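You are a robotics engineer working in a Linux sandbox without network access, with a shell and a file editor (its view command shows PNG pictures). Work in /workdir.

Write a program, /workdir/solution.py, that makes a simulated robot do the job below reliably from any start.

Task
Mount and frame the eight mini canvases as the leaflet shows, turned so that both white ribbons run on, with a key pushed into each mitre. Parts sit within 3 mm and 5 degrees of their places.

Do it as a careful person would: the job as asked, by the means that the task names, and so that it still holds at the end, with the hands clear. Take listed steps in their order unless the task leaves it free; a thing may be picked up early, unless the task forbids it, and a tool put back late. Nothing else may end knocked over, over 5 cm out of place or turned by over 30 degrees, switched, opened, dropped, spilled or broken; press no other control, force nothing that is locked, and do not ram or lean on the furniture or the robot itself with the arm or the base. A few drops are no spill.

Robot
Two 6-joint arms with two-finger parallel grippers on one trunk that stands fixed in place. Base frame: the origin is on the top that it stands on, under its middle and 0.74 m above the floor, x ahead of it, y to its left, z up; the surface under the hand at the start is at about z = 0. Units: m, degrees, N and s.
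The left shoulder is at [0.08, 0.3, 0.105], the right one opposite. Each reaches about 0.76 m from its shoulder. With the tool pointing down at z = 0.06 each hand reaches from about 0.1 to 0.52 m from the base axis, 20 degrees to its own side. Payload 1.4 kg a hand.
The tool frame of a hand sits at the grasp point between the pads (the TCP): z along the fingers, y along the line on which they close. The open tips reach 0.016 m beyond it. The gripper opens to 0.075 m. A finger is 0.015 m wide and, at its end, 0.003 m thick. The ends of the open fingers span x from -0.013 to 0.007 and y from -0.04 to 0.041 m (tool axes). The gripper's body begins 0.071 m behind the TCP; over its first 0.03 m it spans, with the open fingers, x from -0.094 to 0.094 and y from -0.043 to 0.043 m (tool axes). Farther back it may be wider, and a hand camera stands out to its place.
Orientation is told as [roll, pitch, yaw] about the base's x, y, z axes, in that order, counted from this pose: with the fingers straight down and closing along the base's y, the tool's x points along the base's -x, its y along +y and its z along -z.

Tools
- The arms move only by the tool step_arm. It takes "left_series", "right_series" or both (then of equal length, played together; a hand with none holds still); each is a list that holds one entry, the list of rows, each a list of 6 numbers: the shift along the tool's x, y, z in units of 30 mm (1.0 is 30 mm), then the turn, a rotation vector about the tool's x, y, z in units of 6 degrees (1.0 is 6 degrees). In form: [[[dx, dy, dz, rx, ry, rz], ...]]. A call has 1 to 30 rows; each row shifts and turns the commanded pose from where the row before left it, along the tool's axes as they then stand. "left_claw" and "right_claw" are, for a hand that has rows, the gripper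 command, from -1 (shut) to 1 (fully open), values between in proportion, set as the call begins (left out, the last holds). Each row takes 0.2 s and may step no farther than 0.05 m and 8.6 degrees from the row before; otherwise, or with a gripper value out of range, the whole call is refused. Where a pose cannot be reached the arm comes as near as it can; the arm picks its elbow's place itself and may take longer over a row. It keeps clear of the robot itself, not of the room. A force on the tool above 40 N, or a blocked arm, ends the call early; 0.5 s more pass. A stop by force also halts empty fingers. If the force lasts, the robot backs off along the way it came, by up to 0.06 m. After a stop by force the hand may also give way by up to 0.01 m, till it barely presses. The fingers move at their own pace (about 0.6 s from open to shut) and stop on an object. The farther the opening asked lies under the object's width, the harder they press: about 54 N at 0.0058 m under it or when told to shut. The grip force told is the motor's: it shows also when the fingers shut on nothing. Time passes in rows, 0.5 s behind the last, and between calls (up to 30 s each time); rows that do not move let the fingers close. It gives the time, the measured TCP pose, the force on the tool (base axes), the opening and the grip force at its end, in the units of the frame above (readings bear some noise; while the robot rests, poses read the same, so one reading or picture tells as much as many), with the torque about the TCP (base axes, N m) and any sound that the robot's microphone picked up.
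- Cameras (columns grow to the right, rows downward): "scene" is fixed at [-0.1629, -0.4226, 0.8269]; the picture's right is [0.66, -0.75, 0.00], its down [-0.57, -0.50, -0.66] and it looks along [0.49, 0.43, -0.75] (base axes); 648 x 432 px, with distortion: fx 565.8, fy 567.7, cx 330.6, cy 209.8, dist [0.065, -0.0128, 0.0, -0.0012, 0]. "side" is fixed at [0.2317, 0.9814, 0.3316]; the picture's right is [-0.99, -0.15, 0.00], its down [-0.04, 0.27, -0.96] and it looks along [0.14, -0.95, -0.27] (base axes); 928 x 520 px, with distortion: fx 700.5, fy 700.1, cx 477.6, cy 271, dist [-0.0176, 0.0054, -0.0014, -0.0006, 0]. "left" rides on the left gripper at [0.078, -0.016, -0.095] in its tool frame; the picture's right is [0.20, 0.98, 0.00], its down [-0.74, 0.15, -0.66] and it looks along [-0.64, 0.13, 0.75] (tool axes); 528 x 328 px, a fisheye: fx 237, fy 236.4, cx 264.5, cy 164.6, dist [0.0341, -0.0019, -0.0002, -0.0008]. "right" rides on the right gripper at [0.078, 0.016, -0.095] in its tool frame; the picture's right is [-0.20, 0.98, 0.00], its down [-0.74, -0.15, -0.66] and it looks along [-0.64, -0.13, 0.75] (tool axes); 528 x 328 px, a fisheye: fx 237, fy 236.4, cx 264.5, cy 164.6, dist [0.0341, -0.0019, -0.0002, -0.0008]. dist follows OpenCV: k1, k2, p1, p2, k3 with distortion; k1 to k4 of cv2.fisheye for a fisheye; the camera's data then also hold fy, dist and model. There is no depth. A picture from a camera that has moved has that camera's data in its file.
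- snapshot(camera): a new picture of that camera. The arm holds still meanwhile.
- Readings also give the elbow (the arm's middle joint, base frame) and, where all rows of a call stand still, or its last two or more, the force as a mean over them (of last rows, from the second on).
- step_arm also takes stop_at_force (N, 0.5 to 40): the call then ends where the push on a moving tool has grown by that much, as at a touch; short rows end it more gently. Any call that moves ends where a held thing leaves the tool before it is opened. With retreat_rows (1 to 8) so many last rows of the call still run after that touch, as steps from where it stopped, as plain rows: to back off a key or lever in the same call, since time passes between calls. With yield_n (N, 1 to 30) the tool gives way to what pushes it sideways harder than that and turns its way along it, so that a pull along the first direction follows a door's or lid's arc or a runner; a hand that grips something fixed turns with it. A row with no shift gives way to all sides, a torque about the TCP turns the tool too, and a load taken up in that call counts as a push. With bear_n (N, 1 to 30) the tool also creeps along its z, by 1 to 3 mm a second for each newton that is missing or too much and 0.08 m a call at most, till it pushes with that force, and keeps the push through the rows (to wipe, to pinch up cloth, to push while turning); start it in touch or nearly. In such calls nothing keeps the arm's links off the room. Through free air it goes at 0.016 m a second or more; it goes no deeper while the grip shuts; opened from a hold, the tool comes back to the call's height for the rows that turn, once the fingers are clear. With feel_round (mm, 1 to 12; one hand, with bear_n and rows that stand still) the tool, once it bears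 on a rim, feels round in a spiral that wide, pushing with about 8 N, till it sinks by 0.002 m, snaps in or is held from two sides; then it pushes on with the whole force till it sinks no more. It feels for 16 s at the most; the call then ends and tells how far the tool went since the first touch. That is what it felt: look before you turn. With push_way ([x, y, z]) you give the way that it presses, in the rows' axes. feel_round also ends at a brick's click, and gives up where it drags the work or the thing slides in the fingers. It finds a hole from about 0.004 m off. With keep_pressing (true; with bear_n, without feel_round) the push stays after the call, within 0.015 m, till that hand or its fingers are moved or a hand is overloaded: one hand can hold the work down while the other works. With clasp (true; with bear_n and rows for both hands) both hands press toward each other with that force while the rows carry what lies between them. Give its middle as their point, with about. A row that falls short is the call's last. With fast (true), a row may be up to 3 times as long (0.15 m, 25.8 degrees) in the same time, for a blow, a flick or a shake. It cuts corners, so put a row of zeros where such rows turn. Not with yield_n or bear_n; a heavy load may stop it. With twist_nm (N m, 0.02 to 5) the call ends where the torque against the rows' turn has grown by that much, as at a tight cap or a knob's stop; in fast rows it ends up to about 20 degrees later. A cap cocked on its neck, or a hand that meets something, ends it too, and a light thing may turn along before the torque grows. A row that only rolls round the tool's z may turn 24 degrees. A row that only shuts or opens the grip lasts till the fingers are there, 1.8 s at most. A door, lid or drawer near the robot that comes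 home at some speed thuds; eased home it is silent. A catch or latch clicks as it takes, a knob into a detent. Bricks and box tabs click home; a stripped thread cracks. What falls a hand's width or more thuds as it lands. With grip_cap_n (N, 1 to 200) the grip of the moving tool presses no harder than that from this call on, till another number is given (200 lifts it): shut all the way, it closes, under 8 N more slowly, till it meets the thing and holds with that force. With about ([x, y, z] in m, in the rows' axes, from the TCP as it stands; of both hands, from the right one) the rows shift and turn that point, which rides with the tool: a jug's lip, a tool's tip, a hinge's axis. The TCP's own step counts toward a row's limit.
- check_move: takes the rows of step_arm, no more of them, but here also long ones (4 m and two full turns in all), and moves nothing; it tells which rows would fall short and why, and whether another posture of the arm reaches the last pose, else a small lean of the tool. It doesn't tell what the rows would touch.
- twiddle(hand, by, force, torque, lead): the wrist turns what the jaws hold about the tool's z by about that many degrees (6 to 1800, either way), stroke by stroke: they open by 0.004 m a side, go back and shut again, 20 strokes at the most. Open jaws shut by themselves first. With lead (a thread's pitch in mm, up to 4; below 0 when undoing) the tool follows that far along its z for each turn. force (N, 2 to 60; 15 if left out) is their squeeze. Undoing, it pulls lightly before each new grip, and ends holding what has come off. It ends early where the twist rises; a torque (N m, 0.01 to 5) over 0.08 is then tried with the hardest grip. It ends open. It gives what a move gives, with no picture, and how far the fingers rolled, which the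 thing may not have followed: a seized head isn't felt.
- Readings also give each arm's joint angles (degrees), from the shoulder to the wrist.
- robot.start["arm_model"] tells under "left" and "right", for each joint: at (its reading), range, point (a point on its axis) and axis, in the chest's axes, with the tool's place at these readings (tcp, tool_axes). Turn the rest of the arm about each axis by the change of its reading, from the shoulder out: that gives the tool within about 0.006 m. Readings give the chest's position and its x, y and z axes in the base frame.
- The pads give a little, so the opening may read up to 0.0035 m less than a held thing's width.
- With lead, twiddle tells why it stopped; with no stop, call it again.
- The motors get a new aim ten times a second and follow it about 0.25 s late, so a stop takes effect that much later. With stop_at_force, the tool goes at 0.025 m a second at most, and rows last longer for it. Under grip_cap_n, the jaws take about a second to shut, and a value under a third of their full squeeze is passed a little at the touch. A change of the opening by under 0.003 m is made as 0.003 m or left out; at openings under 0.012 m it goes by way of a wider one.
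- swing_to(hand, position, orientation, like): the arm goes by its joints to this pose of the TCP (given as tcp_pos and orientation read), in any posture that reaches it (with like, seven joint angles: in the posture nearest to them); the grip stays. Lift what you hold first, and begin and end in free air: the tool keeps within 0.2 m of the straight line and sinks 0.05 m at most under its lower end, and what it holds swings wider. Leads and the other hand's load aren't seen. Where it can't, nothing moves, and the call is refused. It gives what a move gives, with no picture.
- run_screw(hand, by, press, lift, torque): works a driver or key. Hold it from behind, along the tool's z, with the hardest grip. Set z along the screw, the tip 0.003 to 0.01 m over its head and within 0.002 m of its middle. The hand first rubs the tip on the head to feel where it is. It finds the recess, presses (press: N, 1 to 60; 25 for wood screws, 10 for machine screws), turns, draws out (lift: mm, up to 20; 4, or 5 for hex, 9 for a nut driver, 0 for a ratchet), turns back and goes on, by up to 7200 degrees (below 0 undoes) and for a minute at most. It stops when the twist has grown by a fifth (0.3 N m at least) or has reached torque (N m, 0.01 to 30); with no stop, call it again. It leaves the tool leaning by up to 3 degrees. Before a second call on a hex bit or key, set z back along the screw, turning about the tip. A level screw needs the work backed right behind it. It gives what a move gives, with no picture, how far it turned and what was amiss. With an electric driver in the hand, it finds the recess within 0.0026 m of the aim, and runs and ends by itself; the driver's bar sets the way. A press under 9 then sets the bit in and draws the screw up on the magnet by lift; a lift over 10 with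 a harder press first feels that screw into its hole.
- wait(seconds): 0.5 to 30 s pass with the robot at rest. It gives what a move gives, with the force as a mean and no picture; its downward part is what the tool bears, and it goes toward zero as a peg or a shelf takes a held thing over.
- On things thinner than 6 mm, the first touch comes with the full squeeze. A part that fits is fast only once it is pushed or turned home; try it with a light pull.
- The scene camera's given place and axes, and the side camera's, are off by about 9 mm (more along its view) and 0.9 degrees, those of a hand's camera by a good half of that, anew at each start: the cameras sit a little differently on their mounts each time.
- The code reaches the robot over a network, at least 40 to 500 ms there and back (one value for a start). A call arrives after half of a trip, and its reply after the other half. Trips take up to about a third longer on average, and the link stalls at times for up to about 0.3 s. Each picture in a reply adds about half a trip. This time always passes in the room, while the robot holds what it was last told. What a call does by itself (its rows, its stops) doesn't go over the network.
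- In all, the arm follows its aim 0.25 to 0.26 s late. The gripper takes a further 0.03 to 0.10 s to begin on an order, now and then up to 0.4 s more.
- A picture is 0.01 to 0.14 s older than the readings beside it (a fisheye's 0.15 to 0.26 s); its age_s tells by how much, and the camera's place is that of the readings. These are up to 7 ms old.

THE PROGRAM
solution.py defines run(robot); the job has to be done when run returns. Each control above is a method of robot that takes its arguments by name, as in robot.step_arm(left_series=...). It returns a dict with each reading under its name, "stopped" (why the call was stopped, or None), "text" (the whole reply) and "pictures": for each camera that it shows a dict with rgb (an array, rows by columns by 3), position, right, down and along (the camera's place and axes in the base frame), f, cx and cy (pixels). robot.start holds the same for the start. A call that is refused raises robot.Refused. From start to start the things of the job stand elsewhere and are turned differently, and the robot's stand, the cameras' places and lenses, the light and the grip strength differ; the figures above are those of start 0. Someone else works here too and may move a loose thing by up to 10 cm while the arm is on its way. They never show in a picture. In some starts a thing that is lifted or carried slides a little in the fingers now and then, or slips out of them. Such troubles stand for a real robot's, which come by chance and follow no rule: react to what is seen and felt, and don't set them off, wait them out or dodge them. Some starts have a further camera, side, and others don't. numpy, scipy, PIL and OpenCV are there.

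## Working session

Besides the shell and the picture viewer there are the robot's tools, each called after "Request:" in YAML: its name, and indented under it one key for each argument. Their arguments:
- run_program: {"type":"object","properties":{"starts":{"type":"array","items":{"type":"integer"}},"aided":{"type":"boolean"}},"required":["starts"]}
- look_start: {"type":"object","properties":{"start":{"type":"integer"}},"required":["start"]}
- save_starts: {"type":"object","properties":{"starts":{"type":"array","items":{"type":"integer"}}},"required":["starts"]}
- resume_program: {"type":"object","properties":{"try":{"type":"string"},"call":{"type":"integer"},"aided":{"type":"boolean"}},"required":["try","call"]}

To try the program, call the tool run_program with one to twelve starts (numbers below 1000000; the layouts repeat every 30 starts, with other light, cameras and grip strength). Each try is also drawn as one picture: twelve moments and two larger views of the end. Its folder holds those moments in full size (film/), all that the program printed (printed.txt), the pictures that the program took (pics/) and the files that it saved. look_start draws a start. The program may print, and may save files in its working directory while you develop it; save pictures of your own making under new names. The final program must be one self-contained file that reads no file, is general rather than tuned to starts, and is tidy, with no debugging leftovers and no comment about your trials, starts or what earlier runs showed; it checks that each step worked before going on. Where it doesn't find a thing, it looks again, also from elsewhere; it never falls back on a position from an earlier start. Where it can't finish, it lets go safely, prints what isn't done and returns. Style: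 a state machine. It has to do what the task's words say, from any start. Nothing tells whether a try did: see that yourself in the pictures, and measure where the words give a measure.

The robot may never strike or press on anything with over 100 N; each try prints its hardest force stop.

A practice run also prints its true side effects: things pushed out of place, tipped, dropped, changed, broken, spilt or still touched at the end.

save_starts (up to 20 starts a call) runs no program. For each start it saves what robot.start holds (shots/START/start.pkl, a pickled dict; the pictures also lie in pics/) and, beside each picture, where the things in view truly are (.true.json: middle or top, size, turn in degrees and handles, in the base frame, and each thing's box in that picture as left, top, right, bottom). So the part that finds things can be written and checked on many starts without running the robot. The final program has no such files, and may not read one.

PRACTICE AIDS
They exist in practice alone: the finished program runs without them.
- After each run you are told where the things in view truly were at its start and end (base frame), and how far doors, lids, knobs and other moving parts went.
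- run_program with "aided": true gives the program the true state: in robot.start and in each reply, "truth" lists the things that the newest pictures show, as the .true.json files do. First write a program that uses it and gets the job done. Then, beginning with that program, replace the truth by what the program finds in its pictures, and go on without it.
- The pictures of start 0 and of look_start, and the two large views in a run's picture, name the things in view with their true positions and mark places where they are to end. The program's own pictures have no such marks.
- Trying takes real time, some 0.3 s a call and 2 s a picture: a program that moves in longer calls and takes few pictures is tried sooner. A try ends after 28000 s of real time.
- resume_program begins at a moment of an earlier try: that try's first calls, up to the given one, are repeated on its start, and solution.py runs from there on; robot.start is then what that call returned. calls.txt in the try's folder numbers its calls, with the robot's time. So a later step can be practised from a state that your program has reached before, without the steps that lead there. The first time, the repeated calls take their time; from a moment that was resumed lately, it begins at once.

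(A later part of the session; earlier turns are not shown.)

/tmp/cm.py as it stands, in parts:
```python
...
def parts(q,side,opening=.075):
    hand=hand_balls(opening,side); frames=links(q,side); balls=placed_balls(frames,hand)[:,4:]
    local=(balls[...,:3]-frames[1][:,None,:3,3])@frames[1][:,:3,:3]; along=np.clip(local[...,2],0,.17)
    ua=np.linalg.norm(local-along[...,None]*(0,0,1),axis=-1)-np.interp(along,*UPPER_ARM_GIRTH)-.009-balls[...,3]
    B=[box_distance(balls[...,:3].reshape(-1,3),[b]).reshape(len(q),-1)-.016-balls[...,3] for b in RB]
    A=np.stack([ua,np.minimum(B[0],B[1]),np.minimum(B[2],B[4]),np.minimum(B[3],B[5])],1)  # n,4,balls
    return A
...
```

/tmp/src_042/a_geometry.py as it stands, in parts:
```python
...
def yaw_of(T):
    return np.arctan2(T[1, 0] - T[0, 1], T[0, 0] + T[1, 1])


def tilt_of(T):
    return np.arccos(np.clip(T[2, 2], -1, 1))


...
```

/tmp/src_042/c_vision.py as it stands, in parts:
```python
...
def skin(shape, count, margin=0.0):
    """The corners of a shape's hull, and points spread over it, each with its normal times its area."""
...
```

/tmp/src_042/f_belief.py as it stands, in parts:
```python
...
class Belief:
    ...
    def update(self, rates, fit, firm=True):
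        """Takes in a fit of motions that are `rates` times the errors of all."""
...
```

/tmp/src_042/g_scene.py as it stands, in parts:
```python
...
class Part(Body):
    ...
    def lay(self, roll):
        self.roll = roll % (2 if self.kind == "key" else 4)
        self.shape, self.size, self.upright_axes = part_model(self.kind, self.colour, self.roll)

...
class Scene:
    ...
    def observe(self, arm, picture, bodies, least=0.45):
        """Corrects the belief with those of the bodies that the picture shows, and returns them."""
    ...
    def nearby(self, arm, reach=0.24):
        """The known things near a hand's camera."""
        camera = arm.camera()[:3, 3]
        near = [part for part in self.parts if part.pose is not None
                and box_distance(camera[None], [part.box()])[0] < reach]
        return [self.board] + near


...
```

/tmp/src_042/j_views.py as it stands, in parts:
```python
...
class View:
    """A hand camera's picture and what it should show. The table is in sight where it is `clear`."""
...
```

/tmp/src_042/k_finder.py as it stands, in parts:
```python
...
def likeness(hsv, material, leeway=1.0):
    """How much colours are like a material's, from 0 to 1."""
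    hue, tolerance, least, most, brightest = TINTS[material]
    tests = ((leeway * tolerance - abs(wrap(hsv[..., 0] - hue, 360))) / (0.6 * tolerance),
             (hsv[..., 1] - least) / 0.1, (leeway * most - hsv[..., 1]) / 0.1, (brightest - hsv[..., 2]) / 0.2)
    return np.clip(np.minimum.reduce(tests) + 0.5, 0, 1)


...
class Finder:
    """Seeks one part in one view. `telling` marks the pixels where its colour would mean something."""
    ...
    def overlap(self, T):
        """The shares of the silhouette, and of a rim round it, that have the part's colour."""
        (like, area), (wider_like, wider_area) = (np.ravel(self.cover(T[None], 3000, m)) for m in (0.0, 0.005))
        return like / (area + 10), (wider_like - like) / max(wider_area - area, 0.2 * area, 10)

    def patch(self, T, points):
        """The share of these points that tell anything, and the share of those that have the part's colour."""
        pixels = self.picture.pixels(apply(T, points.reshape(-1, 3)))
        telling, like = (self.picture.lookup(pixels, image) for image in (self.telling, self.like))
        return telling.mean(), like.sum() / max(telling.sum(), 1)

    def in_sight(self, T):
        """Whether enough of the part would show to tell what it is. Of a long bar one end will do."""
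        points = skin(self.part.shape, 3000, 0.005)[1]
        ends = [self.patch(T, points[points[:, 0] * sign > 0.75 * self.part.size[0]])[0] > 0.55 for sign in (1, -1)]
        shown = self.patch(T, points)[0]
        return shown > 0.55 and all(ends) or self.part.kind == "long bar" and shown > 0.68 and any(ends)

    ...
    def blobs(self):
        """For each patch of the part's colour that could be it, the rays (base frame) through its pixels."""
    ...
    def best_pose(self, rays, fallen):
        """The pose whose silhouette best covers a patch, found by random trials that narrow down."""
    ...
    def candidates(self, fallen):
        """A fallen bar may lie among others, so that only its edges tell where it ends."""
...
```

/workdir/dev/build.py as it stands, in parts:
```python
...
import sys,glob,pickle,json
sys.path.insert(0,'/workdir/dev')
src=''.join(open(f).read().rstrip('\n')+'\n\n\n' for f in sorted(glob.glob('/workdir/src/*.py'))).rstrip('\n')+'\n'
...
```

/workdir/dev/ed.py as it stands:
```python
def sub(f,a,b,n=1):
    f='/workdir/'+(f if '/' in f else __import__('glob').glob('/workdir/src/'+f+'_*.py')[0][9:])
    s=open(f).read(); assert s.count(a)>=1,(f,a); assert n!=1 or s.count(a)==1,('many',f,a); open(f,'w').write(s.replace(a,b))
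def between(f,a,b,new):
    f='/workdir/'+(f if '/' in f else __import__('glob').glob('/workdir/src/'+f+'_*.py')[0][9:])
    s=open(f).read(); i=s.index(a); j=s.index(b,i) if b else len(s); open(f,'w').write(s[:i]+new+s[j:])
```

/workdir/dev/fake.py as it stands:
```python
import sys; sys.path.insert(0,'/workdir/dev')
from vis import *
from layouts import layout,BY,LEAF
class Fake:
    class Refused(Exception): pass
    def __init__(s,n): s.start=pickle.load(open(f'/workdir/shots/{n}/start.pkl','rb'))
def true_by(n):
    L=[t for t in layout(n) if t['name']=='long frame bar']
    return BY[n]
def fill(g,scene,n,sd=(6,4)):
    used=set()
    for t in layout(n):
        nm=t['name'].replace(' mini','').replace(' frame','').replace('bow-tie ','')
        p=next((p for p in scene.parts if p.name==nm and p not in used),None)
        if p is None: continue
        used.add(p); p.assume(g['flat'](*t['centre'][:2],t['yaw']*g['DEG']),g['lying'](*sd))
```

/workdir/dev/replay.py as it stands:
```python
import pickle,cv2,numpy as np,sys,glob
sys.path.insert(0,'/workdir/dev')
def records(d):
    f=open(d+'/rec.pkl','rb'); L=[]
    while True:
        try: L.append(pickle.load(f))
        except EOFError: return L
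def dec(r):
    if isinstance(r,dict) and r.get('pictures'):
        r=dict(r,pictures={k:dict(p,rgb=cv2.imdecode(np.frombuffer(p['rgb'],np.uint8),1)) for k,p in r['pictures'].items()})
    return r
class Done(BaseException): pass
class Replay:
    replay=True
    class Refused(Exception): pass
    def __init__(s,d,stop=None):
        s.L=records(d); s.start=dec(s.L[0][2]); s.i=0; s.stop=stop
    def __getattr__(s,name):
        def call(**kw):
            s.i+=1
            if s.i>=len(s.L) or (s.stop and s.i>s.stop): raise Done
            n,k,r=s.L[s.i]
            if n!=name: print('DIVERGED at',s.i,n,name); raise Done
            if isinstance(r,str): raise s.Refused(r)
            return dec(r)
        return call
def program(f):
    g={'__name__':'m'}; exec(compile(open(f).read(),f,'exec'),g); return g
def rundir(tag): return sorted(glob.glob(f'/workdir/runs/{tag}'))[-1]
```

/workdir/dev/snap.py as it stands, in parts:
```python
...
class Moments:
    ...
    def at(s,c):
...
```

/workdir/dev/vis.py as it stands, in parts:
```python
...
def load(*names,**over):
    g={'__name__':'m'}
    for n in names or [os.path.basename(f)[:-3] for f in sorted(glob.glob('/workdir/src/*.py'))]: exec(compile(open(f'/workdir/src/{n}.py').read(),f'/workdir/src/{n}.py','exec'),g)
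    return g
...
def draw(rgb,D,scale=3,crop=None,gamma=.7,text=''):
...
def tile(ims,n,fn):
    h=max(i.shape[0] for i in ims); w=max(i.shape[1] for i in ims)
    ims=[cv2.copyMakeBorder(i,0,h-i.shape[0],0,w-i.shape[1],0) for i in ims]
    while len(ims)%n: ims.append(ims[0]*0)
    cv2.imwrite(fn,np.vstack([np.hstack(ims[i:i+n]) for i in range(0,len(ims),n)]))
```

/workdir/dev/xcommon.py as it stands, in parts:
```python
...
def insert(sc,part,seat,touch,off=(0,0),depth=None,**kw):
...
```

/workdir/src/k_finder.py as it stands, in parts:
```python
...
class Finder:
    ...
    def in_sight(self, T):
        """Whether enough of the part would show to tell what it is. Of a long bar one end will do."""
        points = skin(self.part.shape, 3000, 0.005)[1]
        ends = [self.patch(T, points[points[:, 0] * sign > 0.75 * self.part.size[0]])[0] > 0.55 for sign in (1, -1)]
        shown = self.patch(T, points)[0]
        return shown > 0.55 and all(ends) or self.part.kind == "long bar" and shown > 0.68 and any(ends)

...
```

View /workdir/v/a.png

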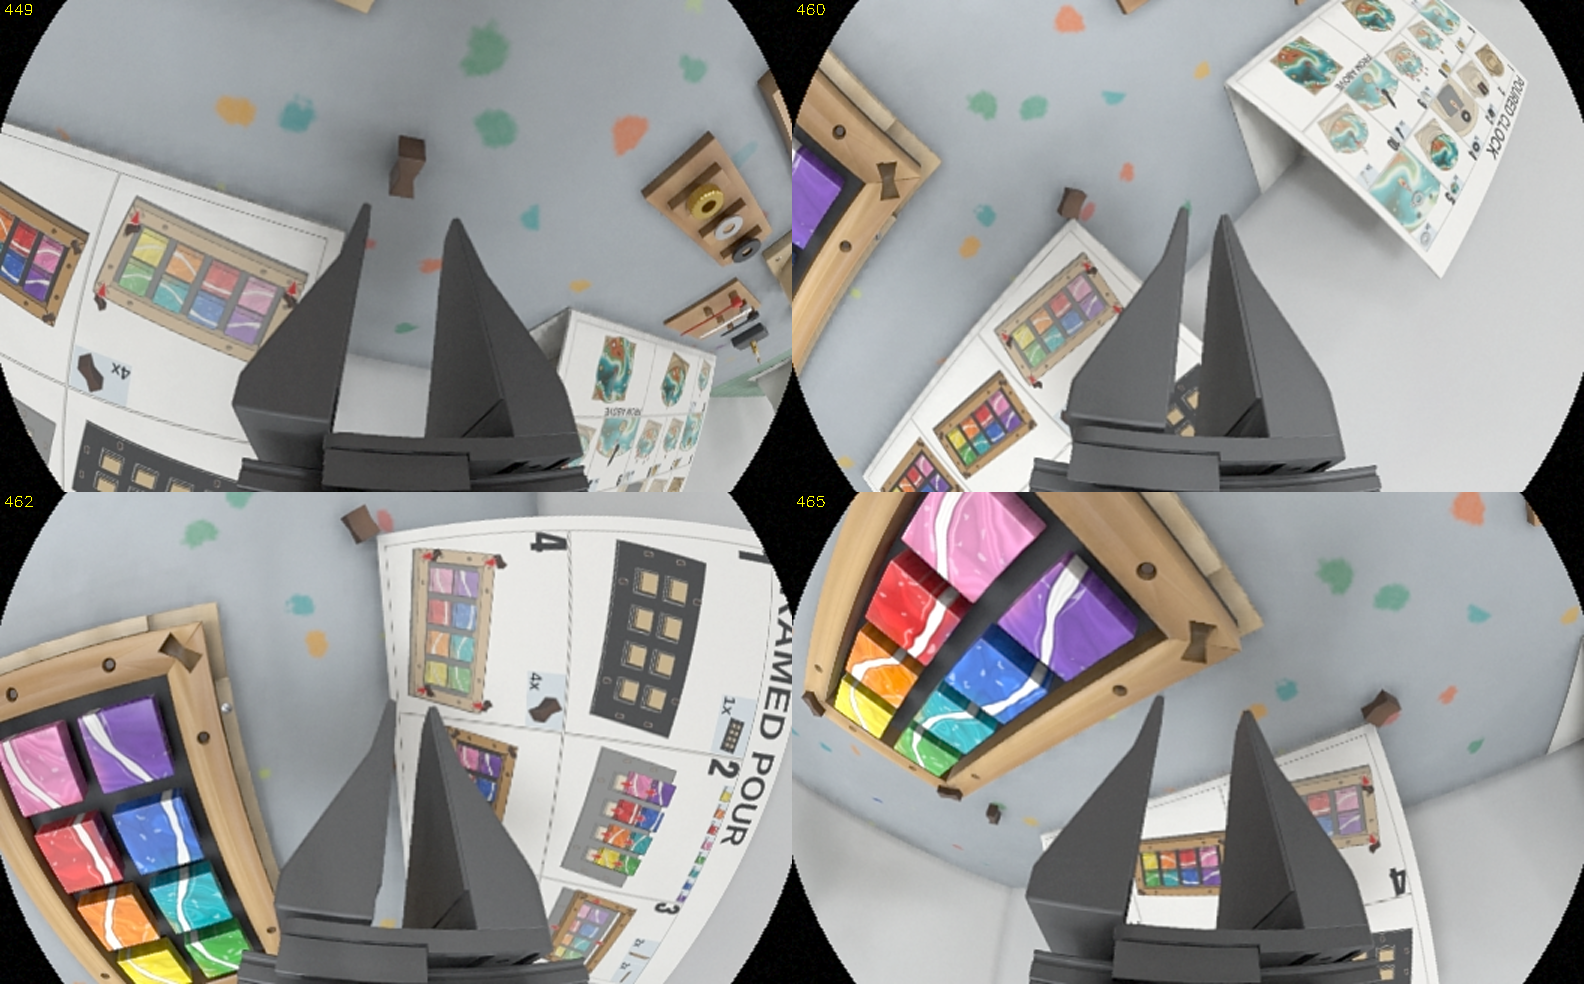

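```bash
cd /workdir/dev; export OMP_NUM_THREADS=1 OPENBLAS_NUM_THREADS=1; cat > /tmp/f1.py <<'E'
import sys; sys.path.insert(0,'/workdir/dev')
from snap import *
from vis import *
g=load(); globals().update(g); np.set_printoptions(precision=3,suppress=True,linewidth=200)
M=Moments(g,'042_start294'); ims=[]
for c in (460,462,465):
    sc,arm,pic,part,st=M.at(c)
    keys=[p for p in sc.parts if p.kind=='key']
    p=sc.parts[M.S[455 if 455 in M.S else 460]['part']]; p.pose=None; p.seat=None
    sc.observe(arm,pic,sc.nearby(arm,.3)); view=View(sc,arm,pic)
    print(c,'leaf',sc.leaflet_places[[0,-1]],len(sc.leaflet_places))
    F=Finder(view,p)
    for roll in (0,1):
        F.lay(roll)
        for tilted in (False,True):
            for rays in F.blobs():
                T=F.best_pose(rays,tilted); print(' roll',roll,'tilted',tilted,len(rays),T[:3,3],round(np.degrees(yaw_of(T))),round(np.degrees(tilt_of(T))),np.round(F.overlap(T),2),F.in_sight(T),
                   np.round([F.patch(T,skin(p.shape,3000,.005)[1])[0]],2))
            print('   cands',[(T[:3,3],round(s,2)) for T,_,s in F.candidates(tilted)])
    im=draw(pic.rgb,[],2); m=cv2.resize((F.telling*255).astype(np.uint8),None,fx=2,fy=2,interpolation=0); im[m==0]=(im[m==0]*.5+np.array([100,0,0])).astype(np.uint8)
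    l=cv2.resize((F.like>.5).astype(np.uint8),None,fx=2,fy=2,interpolation=0); im[l>0]=(0,255,0); ims.append(im)
tile(ims,2,'/workdir/v/a.png')
E
python /tmp/f1.py
```

```text
460 leaf [-0.002  0.002] 2
 roll 0 tilted False 240 [0.541 0.377 0.   ] 120 0 [0.94 0.13] False [0.73]
 roll 0 tilted False 135 [0.363 0.293 0.   ] -68 0 [0.32 0.11] False [0.48]
   cands []
 roll 0 tilted True 240 [0.534 0.372 0.009] 94 40 [0.86 0.08] False [0.76]
 roll 0 tilted True 135 [0.356 0.291 0.041] 88 32 [0.27 0.13] False [0.24]
   cands []
 roll 1 tilted False 240 [0.542 0.379 0.   ] -67 0 [0.88 0.09] False [0.78]
 roll 1 tilted False 135 [0.354 0.289 0.   ] -169 0 [0.34 0.15] False [0.26]
   cands []
 roll 1 tilted True 240 [0.54  0.38  0.004] -55 18 [0.89 0.1 ] False [0.79]
 roll 1 tilted True 135 [0.355 0.296 0.04 ] 136 26 [0.33 0.2 ] False [0.28]
   cands []
462 leaf [-0.002  0.002] 2
 roll 0 tilted False 545 [0.274 0.3   0.   ] -76 0 [0.29 0.1 ] False [0.3]
 roll 0 tilted False 339 [0.541 0.378 0.   ] 119 0 [0.93 0.04] False [0.78]
 roll 0 tilted False 154 [0.423 0.253 0.   ] -91 0 [0.25 0.17] True [0.87]
 roll 0 tilted False 68 [0.391 0.189 0.   ] 79 0 [0.19 0.06] True [1.]
   cands []
 roll 0 tilted True 545 [0.288 0.299 0.041] -170 37 [0.28 0.11] False [0.32]
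 roll 0 tilted True 339 [0.54  0.378 0.001] -68 7 [0.88 0.07] True [0.81]
 roll 0 tilted True 154 [0.427 0.261 0.036] -97 13 [0.3  0.08] True [0.9]
 roll 0 tilted True 68 [0.376 0.155 0.042] 44 42 [0.09 0.06] False [0.32]
   cands []
 roll 1 tilted False 545 [0.268 0.298 0.   ] -67 0 [0.25 0.15] False [0.25]
 roll 1 tilted False 339 [0.541 0.38  0.   ] 125 0 [0.86 0.02] False [0.79]
 roll 1 tilted False 154 [0.423 0.309 0.   ] -31 0 [0.22 0.15] True [0.91]
   cands []
 roll 1 tilted True 545 [0.29  0.302 0.04 ] 13 34 [0.3 0.1] False [0.31]
 roll 1 tilted True 339 [0.54  0.38  0.007] -55 27 [0.86 0.03] False [0.79]
 roll 1 tilted True 154 [0.421 0.311 0.034] -34 7 [0.21 0.14] True [0.89]
   cands []
465 leaf [-0.002  0.002] 2
 roll 0 tilted False 442 [0.399 0.276 0.   ] -47 0 [0.34 0.11] False [0.63]
 roll 0 tilted False 286 [0.54 0.38 0.  ] -69 0 [0.79 0.03] False [0.75]
 roll 0 tilted False 118 [0.429 0.306 0.   ] 119 0 [0.32 0.14] False [0.48]
 roll 0 tilted False 55 [0.32 0.07 0.  ] -89 0 [0.17 0.03] True [0.98]
 roll 0 tilted False 54 [0.298 0.119 0.   ] -99 0 [0.17 0.  ] True [1.]
   cands []
 roll 0 tilted True 442 [0.381 0.296 0.036] -49 46 [0.25 0.13] True [0.7]
 roll 0 tilted True 286 [0.536 0.374 0.008] -86 39 [0.85 0.05] False [0.74]
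 roll 0 tilted True 118 [0.407 0.312 0.036] 70 22 [0.35 0.07] True [0.64]
 roll 0 tilted True 55 [0.326 0.066 0.03 ] -96 35 [0.   0.01] False [0.42]
 roll 0 tilted True 54 [0.304 0.168 0.039] 83 34 [0.14 0.01] True [1.]
   cands []
 roll 1 tilted False 442 [0.399 0.276 0.   ] 127 0 [0.31 0.09] False [0.65]
 roll 1 tilted False 286 [0.543 0.38  0.   ] -71 0 [0.84 0.04] False [0.75]
 roll 1 tilted False 118 [0.429 0.303 0.   ] 82 0 [0.4 0.1] False [0.5]
 roll 1 tilted False 55 [0.32  0.064 0.   ] -88 0 [0.13 0.02] True [1.]
   cands []
 roll 1 tilted True 442 [0.376 0.302 0.043] -52 45 [0.24 0.08] True [0.73]
 roll 1 tilted True 286 [0.54  0.38  0.002] -56 9 [0.82 0.02] False [0.75]
 roll 1 tilted True 118 [0.402 0.315 0.043] -38 45 [0.32 0.11] True [0.67]
 roll 1 tilted True 55 [0.322 0.066 0.035] 87 20 [0.   0.01] False [0.45]
   cands []
```

View /workdir/v/a.png

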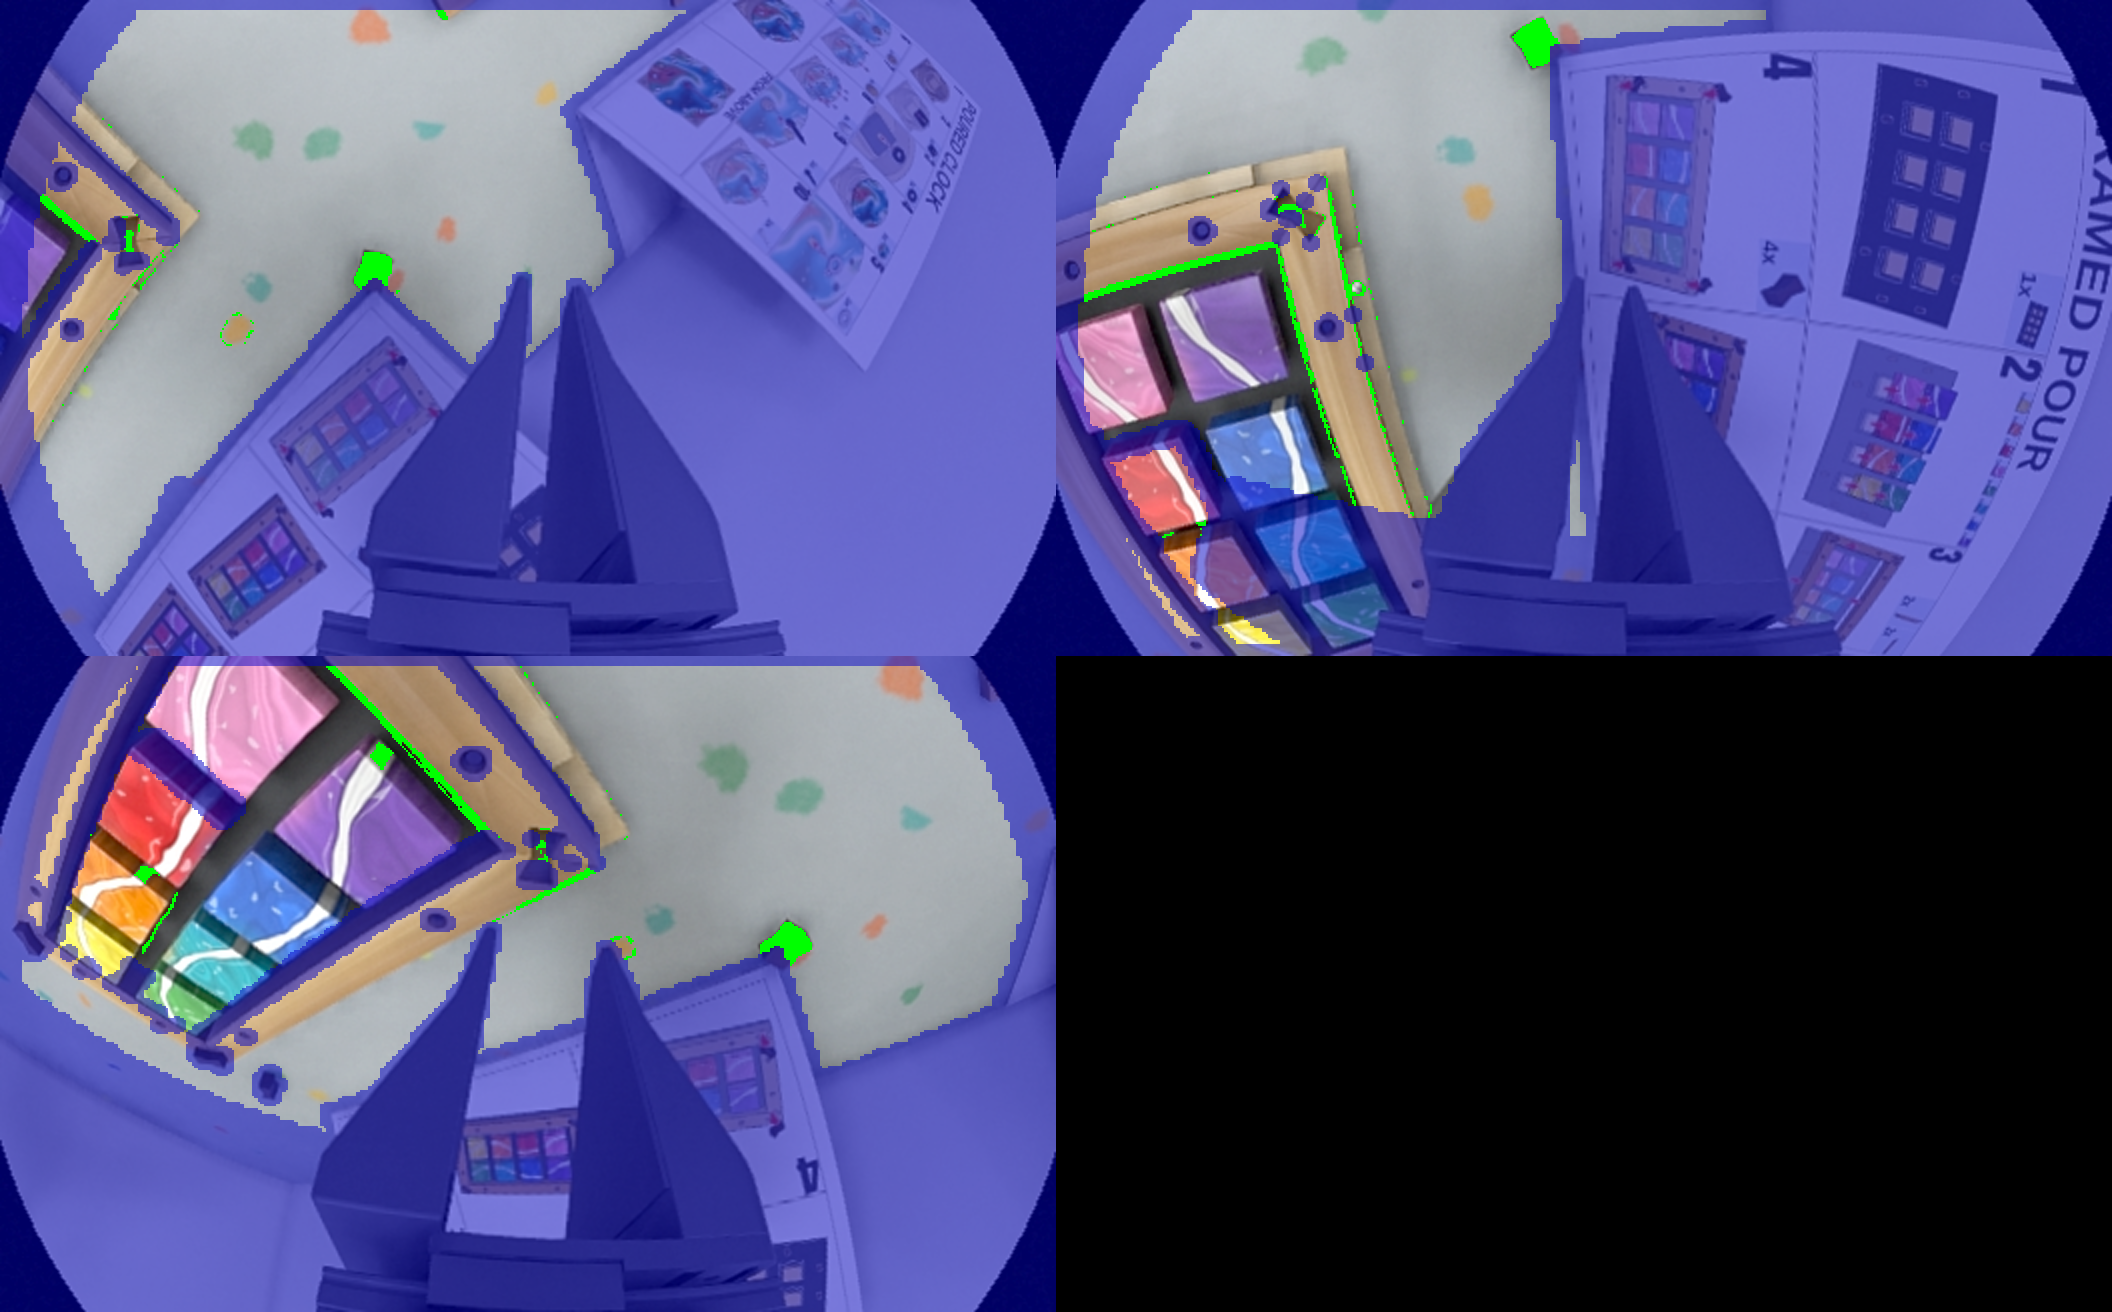

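```bash
cd /workdir/dev; export OMP_NUM_THREADS=1 OPENBLAS_NUM_THREADS=1; python - <<'E'
from ed import *
sub('k','''Of a long bar one end will do."""''','''Of a long bar or a key one end will do."""''')
sub('k','''or self.part.kind == "long bar" and shown > 0.68 and any(ends)''','''or self.part.kind in ("long bar", "key") and shown > 0.68 and any(ends)''')
E
grep -n "in_sight" ../src/*.py; python /tmp/f1.py | grep -E "cands|leaf"; grep -iE "key" ../runs/042_start294/*.txt | tail -12 | cut -c1-300; ls ../runs/042_start294 /workdir/dev
```

```text
../src/k_finder.py:72:    def in_sight(self, T):
../src/k_finder.py:213:    def is_convincing(self, T, share, level, in_sight):
../src/k_finder.py:217:        ends = in_sight * (1 if self.part.kind == "long bar" else 2)
../src/k_finder.py:231:            (inside, rim), in_sight, level = self.overlap(T), self.in_sight(T), lies_flat(T)
../src/k_finder.py:232:            if inside < 0.55 or rim > 0.6 or not (in_sight or fallen and is_bar):
../src/k_finder.py:237:                       for slide in ((0,) if in_sight else np.arange(-0.036, 0.04, 0.012))]
../src/k_finder.py:240:            if angle is not None and self.is_convincing(T, share, level, in_sight):
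460 leaf [-0.002  0.002] 2
   cands []
   cands []
   cands [(array([ 0.541,  0.378, -0.   ]), np.float64(0.93))]
   cands [(array([0.54 , 0.379, 0.002]), np.float64(0.88))]
462 leaf [-0.002  0.002] 2
   cands []
   cands []
   cands [(array([0.541, 0.379, 0.   ]), np.float64(0.92))]
   cands [(array([0.538, 0.378, 0.009]), np.float64(0.78))]
465 leaf [-0.002  0.002] 2
   cands []
   cands []
   cands [(array([0.542, 0.379, 0.   ]), np.float64(0.98))]
   cands [(array([0.539, 0.379, 0.003]), np.float64(0.96))]
../runs/042_start294/out.txt:[423 760s] choose -> approach key (0.526 0.424 0.000 y-65 t0) left cost 0.52 pitch 20 seat (0.404 0.017 0.028 y-135 t0) sb0 
../runs/042_start294/out.txt:[434 782s] bring -> aim key (0.406 0.017 0.072 y-135 t0) left cost 0.03 pitch 20 seat (0.404 0.017 0.028 y-135 t0) sb0 
../runs/042_start294/out.txt:[446 796s] choose -> approach key (0.491 0.378 0.000 y-165 t0) left cost 0.87 pitch 10 STAGE (0.254 0.404 0.003 y-163 t0) sb0 
../runs/042_start294/out.txt:[457 813s]    LOST key True
../runs/042_start294/out.txt:[460 819s] search -> search missing key 
../runs/042_start294/out.txt:[462 823s]    found key (0.406 0.306 0.024 y-45 t0) fallen roll 0
../runs/042_start294/out.txt:[462 823s] choose -> approach key (0.406 0.306 0.024 y-45 t0) left cost 1.93 pitch 10 STAGE (0.239 0.468 0.003 y23 t0) sb1 
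../runs/042_start294/out.txt:[465 834s] choose -> approach key (0.482 -0.048 0.000 y-52 t0) right cost 0.99 pitch 20 STAGE (0.126 -0.011 0.003 y-19 t0) sb0 
../runs/042_start294/out.txt:[476 857s] bring -> set_down key (0.126 -0.013 0.044 y-19 t0) right cost 0.81 pitch 20 STAGE (0.126 -0.011 0.003 y-19 t0) sb0 
../runs/042_start294/out.txt:[480 864s] choose -> approach key (0.128 -0.012 0.000 y-18 t0) left cost 0.01 pitch 0 seat (0.247 0.306 0.028 y45 t0) sb0 
../runs/042_start294/out.txt:[491 886s] bring -> aim key (0.249 0.306 0.070 y45 t0) left cost 0.00 pitch 0 seat (0.247 0.306 0.028 y45 t0) sb0 
../runs/042_start294/printed.txt:All canvases, bars and keys are in place.
../runs/042_start294:
calls.txt
film
film.png
out.txt
pics
printed.txt
rec.pkl
snaps.pkl
solution.py

/workdir/dev:
b1.py
b2.py
b3.py
b4.py
ba.py
base0.py
base1.py
bf.py
boards.pkl
boardtest.py
boardtest2.py
brief.py
build.py
bundle.py
c1.py
cal.pkl
cal.py
calls.py
camlag.py
col.pkl
col.py
col2.py
conf.py
dep.py
dep2.py
desc.py
det.py
drops.py
e1.py
e2.py
e3.py
e4.py
e5.py
e6.py
e7.py
ed.py
f1.py
fa.py
fake.py
far1.py
far2.py
feas.py
ff.py
finger.pkl
fol.py
fp.py
fv.py
gone.py
hard.py
harness.py
held.py
hooks.py
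keyf.py
kin0.py
lag.npy
layouts.py
leaf.py
leaf2.py
leaf3.py
m.py
mit.py
moved.py
near.py
nud.py
ov.py
over.py
p1.py
p2.py
plot.py
poses.pkl
q1.py
q2.py
q3.py
q4.py
replay.py
resume.py
roll.py
rolltest.py
rough.py
sc.pkl
sc.py
sc2.py
sc3.py
sc4.py
sc5.py
scenes.py
scp.pkl
shots.py
sim.py
slot.py
snap.py
states.py
stats.py
t1.py
t2.py
t3.py
t4.py
t5.py
t6.py
t7.py
t8.py
t9.py
unused.py
views.pkl
vis.py
ways.py
why.py
x1.py
x2.py
x3.py
x4.py
x5.py
x6.py
xcommon.py
y1.py
```

```bash
cd /workdir/dev; export OMP_NUM_THREADS=1 OPENBLAS_NUM_THREADS=1; cat > /tmp/k3.py <<'E'
import sys; sys.path.insert(0,'/workdir/dev')
from vis import *
g=load(); globals().update(g)
R=pickle.load(open('/tmp/k1a.pkl','rb'))+pickle.load(open('/tmp/k1b.pkl','rb'))
np.set_printoptions(precision=2,suppress=True,linewidth=200)
for name,f in (('mean',lambda l:l.mean()),('median',np.median),('>.9',lambda l:(l>.9).mean()),('>.95',lambda l:(l>.95).mean()),('sq',lambda l:(l**2).mean()),('p25',lambda l:np.percentile(l,25))):
    a=np.sort([f(likeness(r['col'],'key')) for r in R if r['full']]); b=np.sort([f(likeness(r['col'],'key')) for r in R if not r['full']])
    print(name,'full',a[:8],'empty',b[-6:])
E
python /tmp/k3.py; cat det.py | head -40; cat drops.py | head -30
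```

```text
mean full [0.69 0.75 0.76 0.77 0.88 0.89 0.91 0.91] empty [0.45 0.45 0.46 0.53 0.54 0.68]
median full [0.72 0.74 0.87 0.92 1.   1.   1.   1.  ] empty [0.45 0.5  0.53 0.61 0.62 0.74]
>.9 full [0.18 0.2  0.41 0.53 0.61 0.78 0.8  0.8 ] empty [0.18 0.18 0.2  0.22 0.27 0.41]
>.95 full [0.16 0.18 0.33 0.43 0.57 0.73 0.73 0.76] empty [0.14 0.14 0.14 0.2  0.2  0.35]
sq full [0.58 0.61 0.65 0.65 0.81 0.85 0.86 0.88] empty [0.34 0.34 0.34 0.34 0.36 0.56]
p25 full [0.31 0.47 0.66 0.67 0.83 0.92 0.94 0.96] empty [0.16 0.23 0.34 0.35 0.38 0.46]
from scenes import *
from fake import *
import time
g=load(); globals().update(g)
def truth(n):
    T=[(t['name'].replace(' mini','').replace(' frame','').replace('bow-tie ',''),np.array(t['centre'][:2]),t['yaw']) for t in layout(n%30)]
    if n%30==1: T.append(('teal canvas',np.array([.624,-.472]),-136))
    return T
def judge(TR,name,T):
    c=[(np.linalg.norm(p-T[:2,3]),wrap(yaw_of(T)/DEG-y,180 if name=='key' else 360)) for nm,p,y in TR if nm==name]
    return min(c) if c else (9,0)
for d in sorted(glob.glob('/workdir/runs/'+sys.argv[1])):
    st=Stage(g,d.split('/')[-1]); TR=truth(st.n); found={}; t0=time.time(); when=[]; k=0; sv=Survey(st.sc); lf=[]
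    for c in st.S:
        sc,arm,pic=st.at(c)
        if sc.board.pose is None: continue
        k+=1
        sc.observe(arm,pic,[sc.board])
        for p,T in found.items(): p.assume(T,lying(3,2))
        v=View(sc,arm,pic); sv.note_leaflet(v); lf.append('%d/%d'%tuple(sc.leaflet_places[[0,-1]]*1e3))
        for p in found:
            if Finder(v,p).is_gone(): print('  GONE?',c,p.name)
        for p in sc.parts[::-1]:
            if p.pose is None and Finder(v,p).find():
                found[p]=p.pose; e=judge(TR,p.name,p.pose); when.append('%s%d'%(p.name[:2],k))
                if e[0]>.012 or abs(e[1])>8: print('  WRONG',st.n,c,p.name,p.pose[:2,3].round(3),np.round(e,3))
    print(st.n,len(found),[p.name for p in sc.parts if p not in found],' '.join(when),'%.0fs'%(time.time()-t0)); print('    leaflet',*dict.fromkeys(lf))
from replay import *
for tag in sys.argv[1:]:
    L=records(rundir(tag))
    for i,(n,kw,r) in enumerate(L):
        if isinstance(r,dict) and r.get('stopped') and 'left the tool' in r['stopped']:
            side='left' if 'left_series' in kw else 'right'
            print(tag,i)
            for k in range(i-4,i+2):
                n,kw,r=L[k]
                if n=='snapshot': continue
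                print('  ',k,n,len(kw.get(side+'_series',[[]])[0]),r['time_s'],r[side+'_tcp_pos'],r[side+'_orientation'],r[side+'_ft_force'],r[side+'_grip_width'],r[side+'_gripper_force'],[x for x in r if 'sound' in x or 'mic' in x], r.get('sound'))
            print('   ',L[i][2]['text'][:330].replace('\n',' | '))
```

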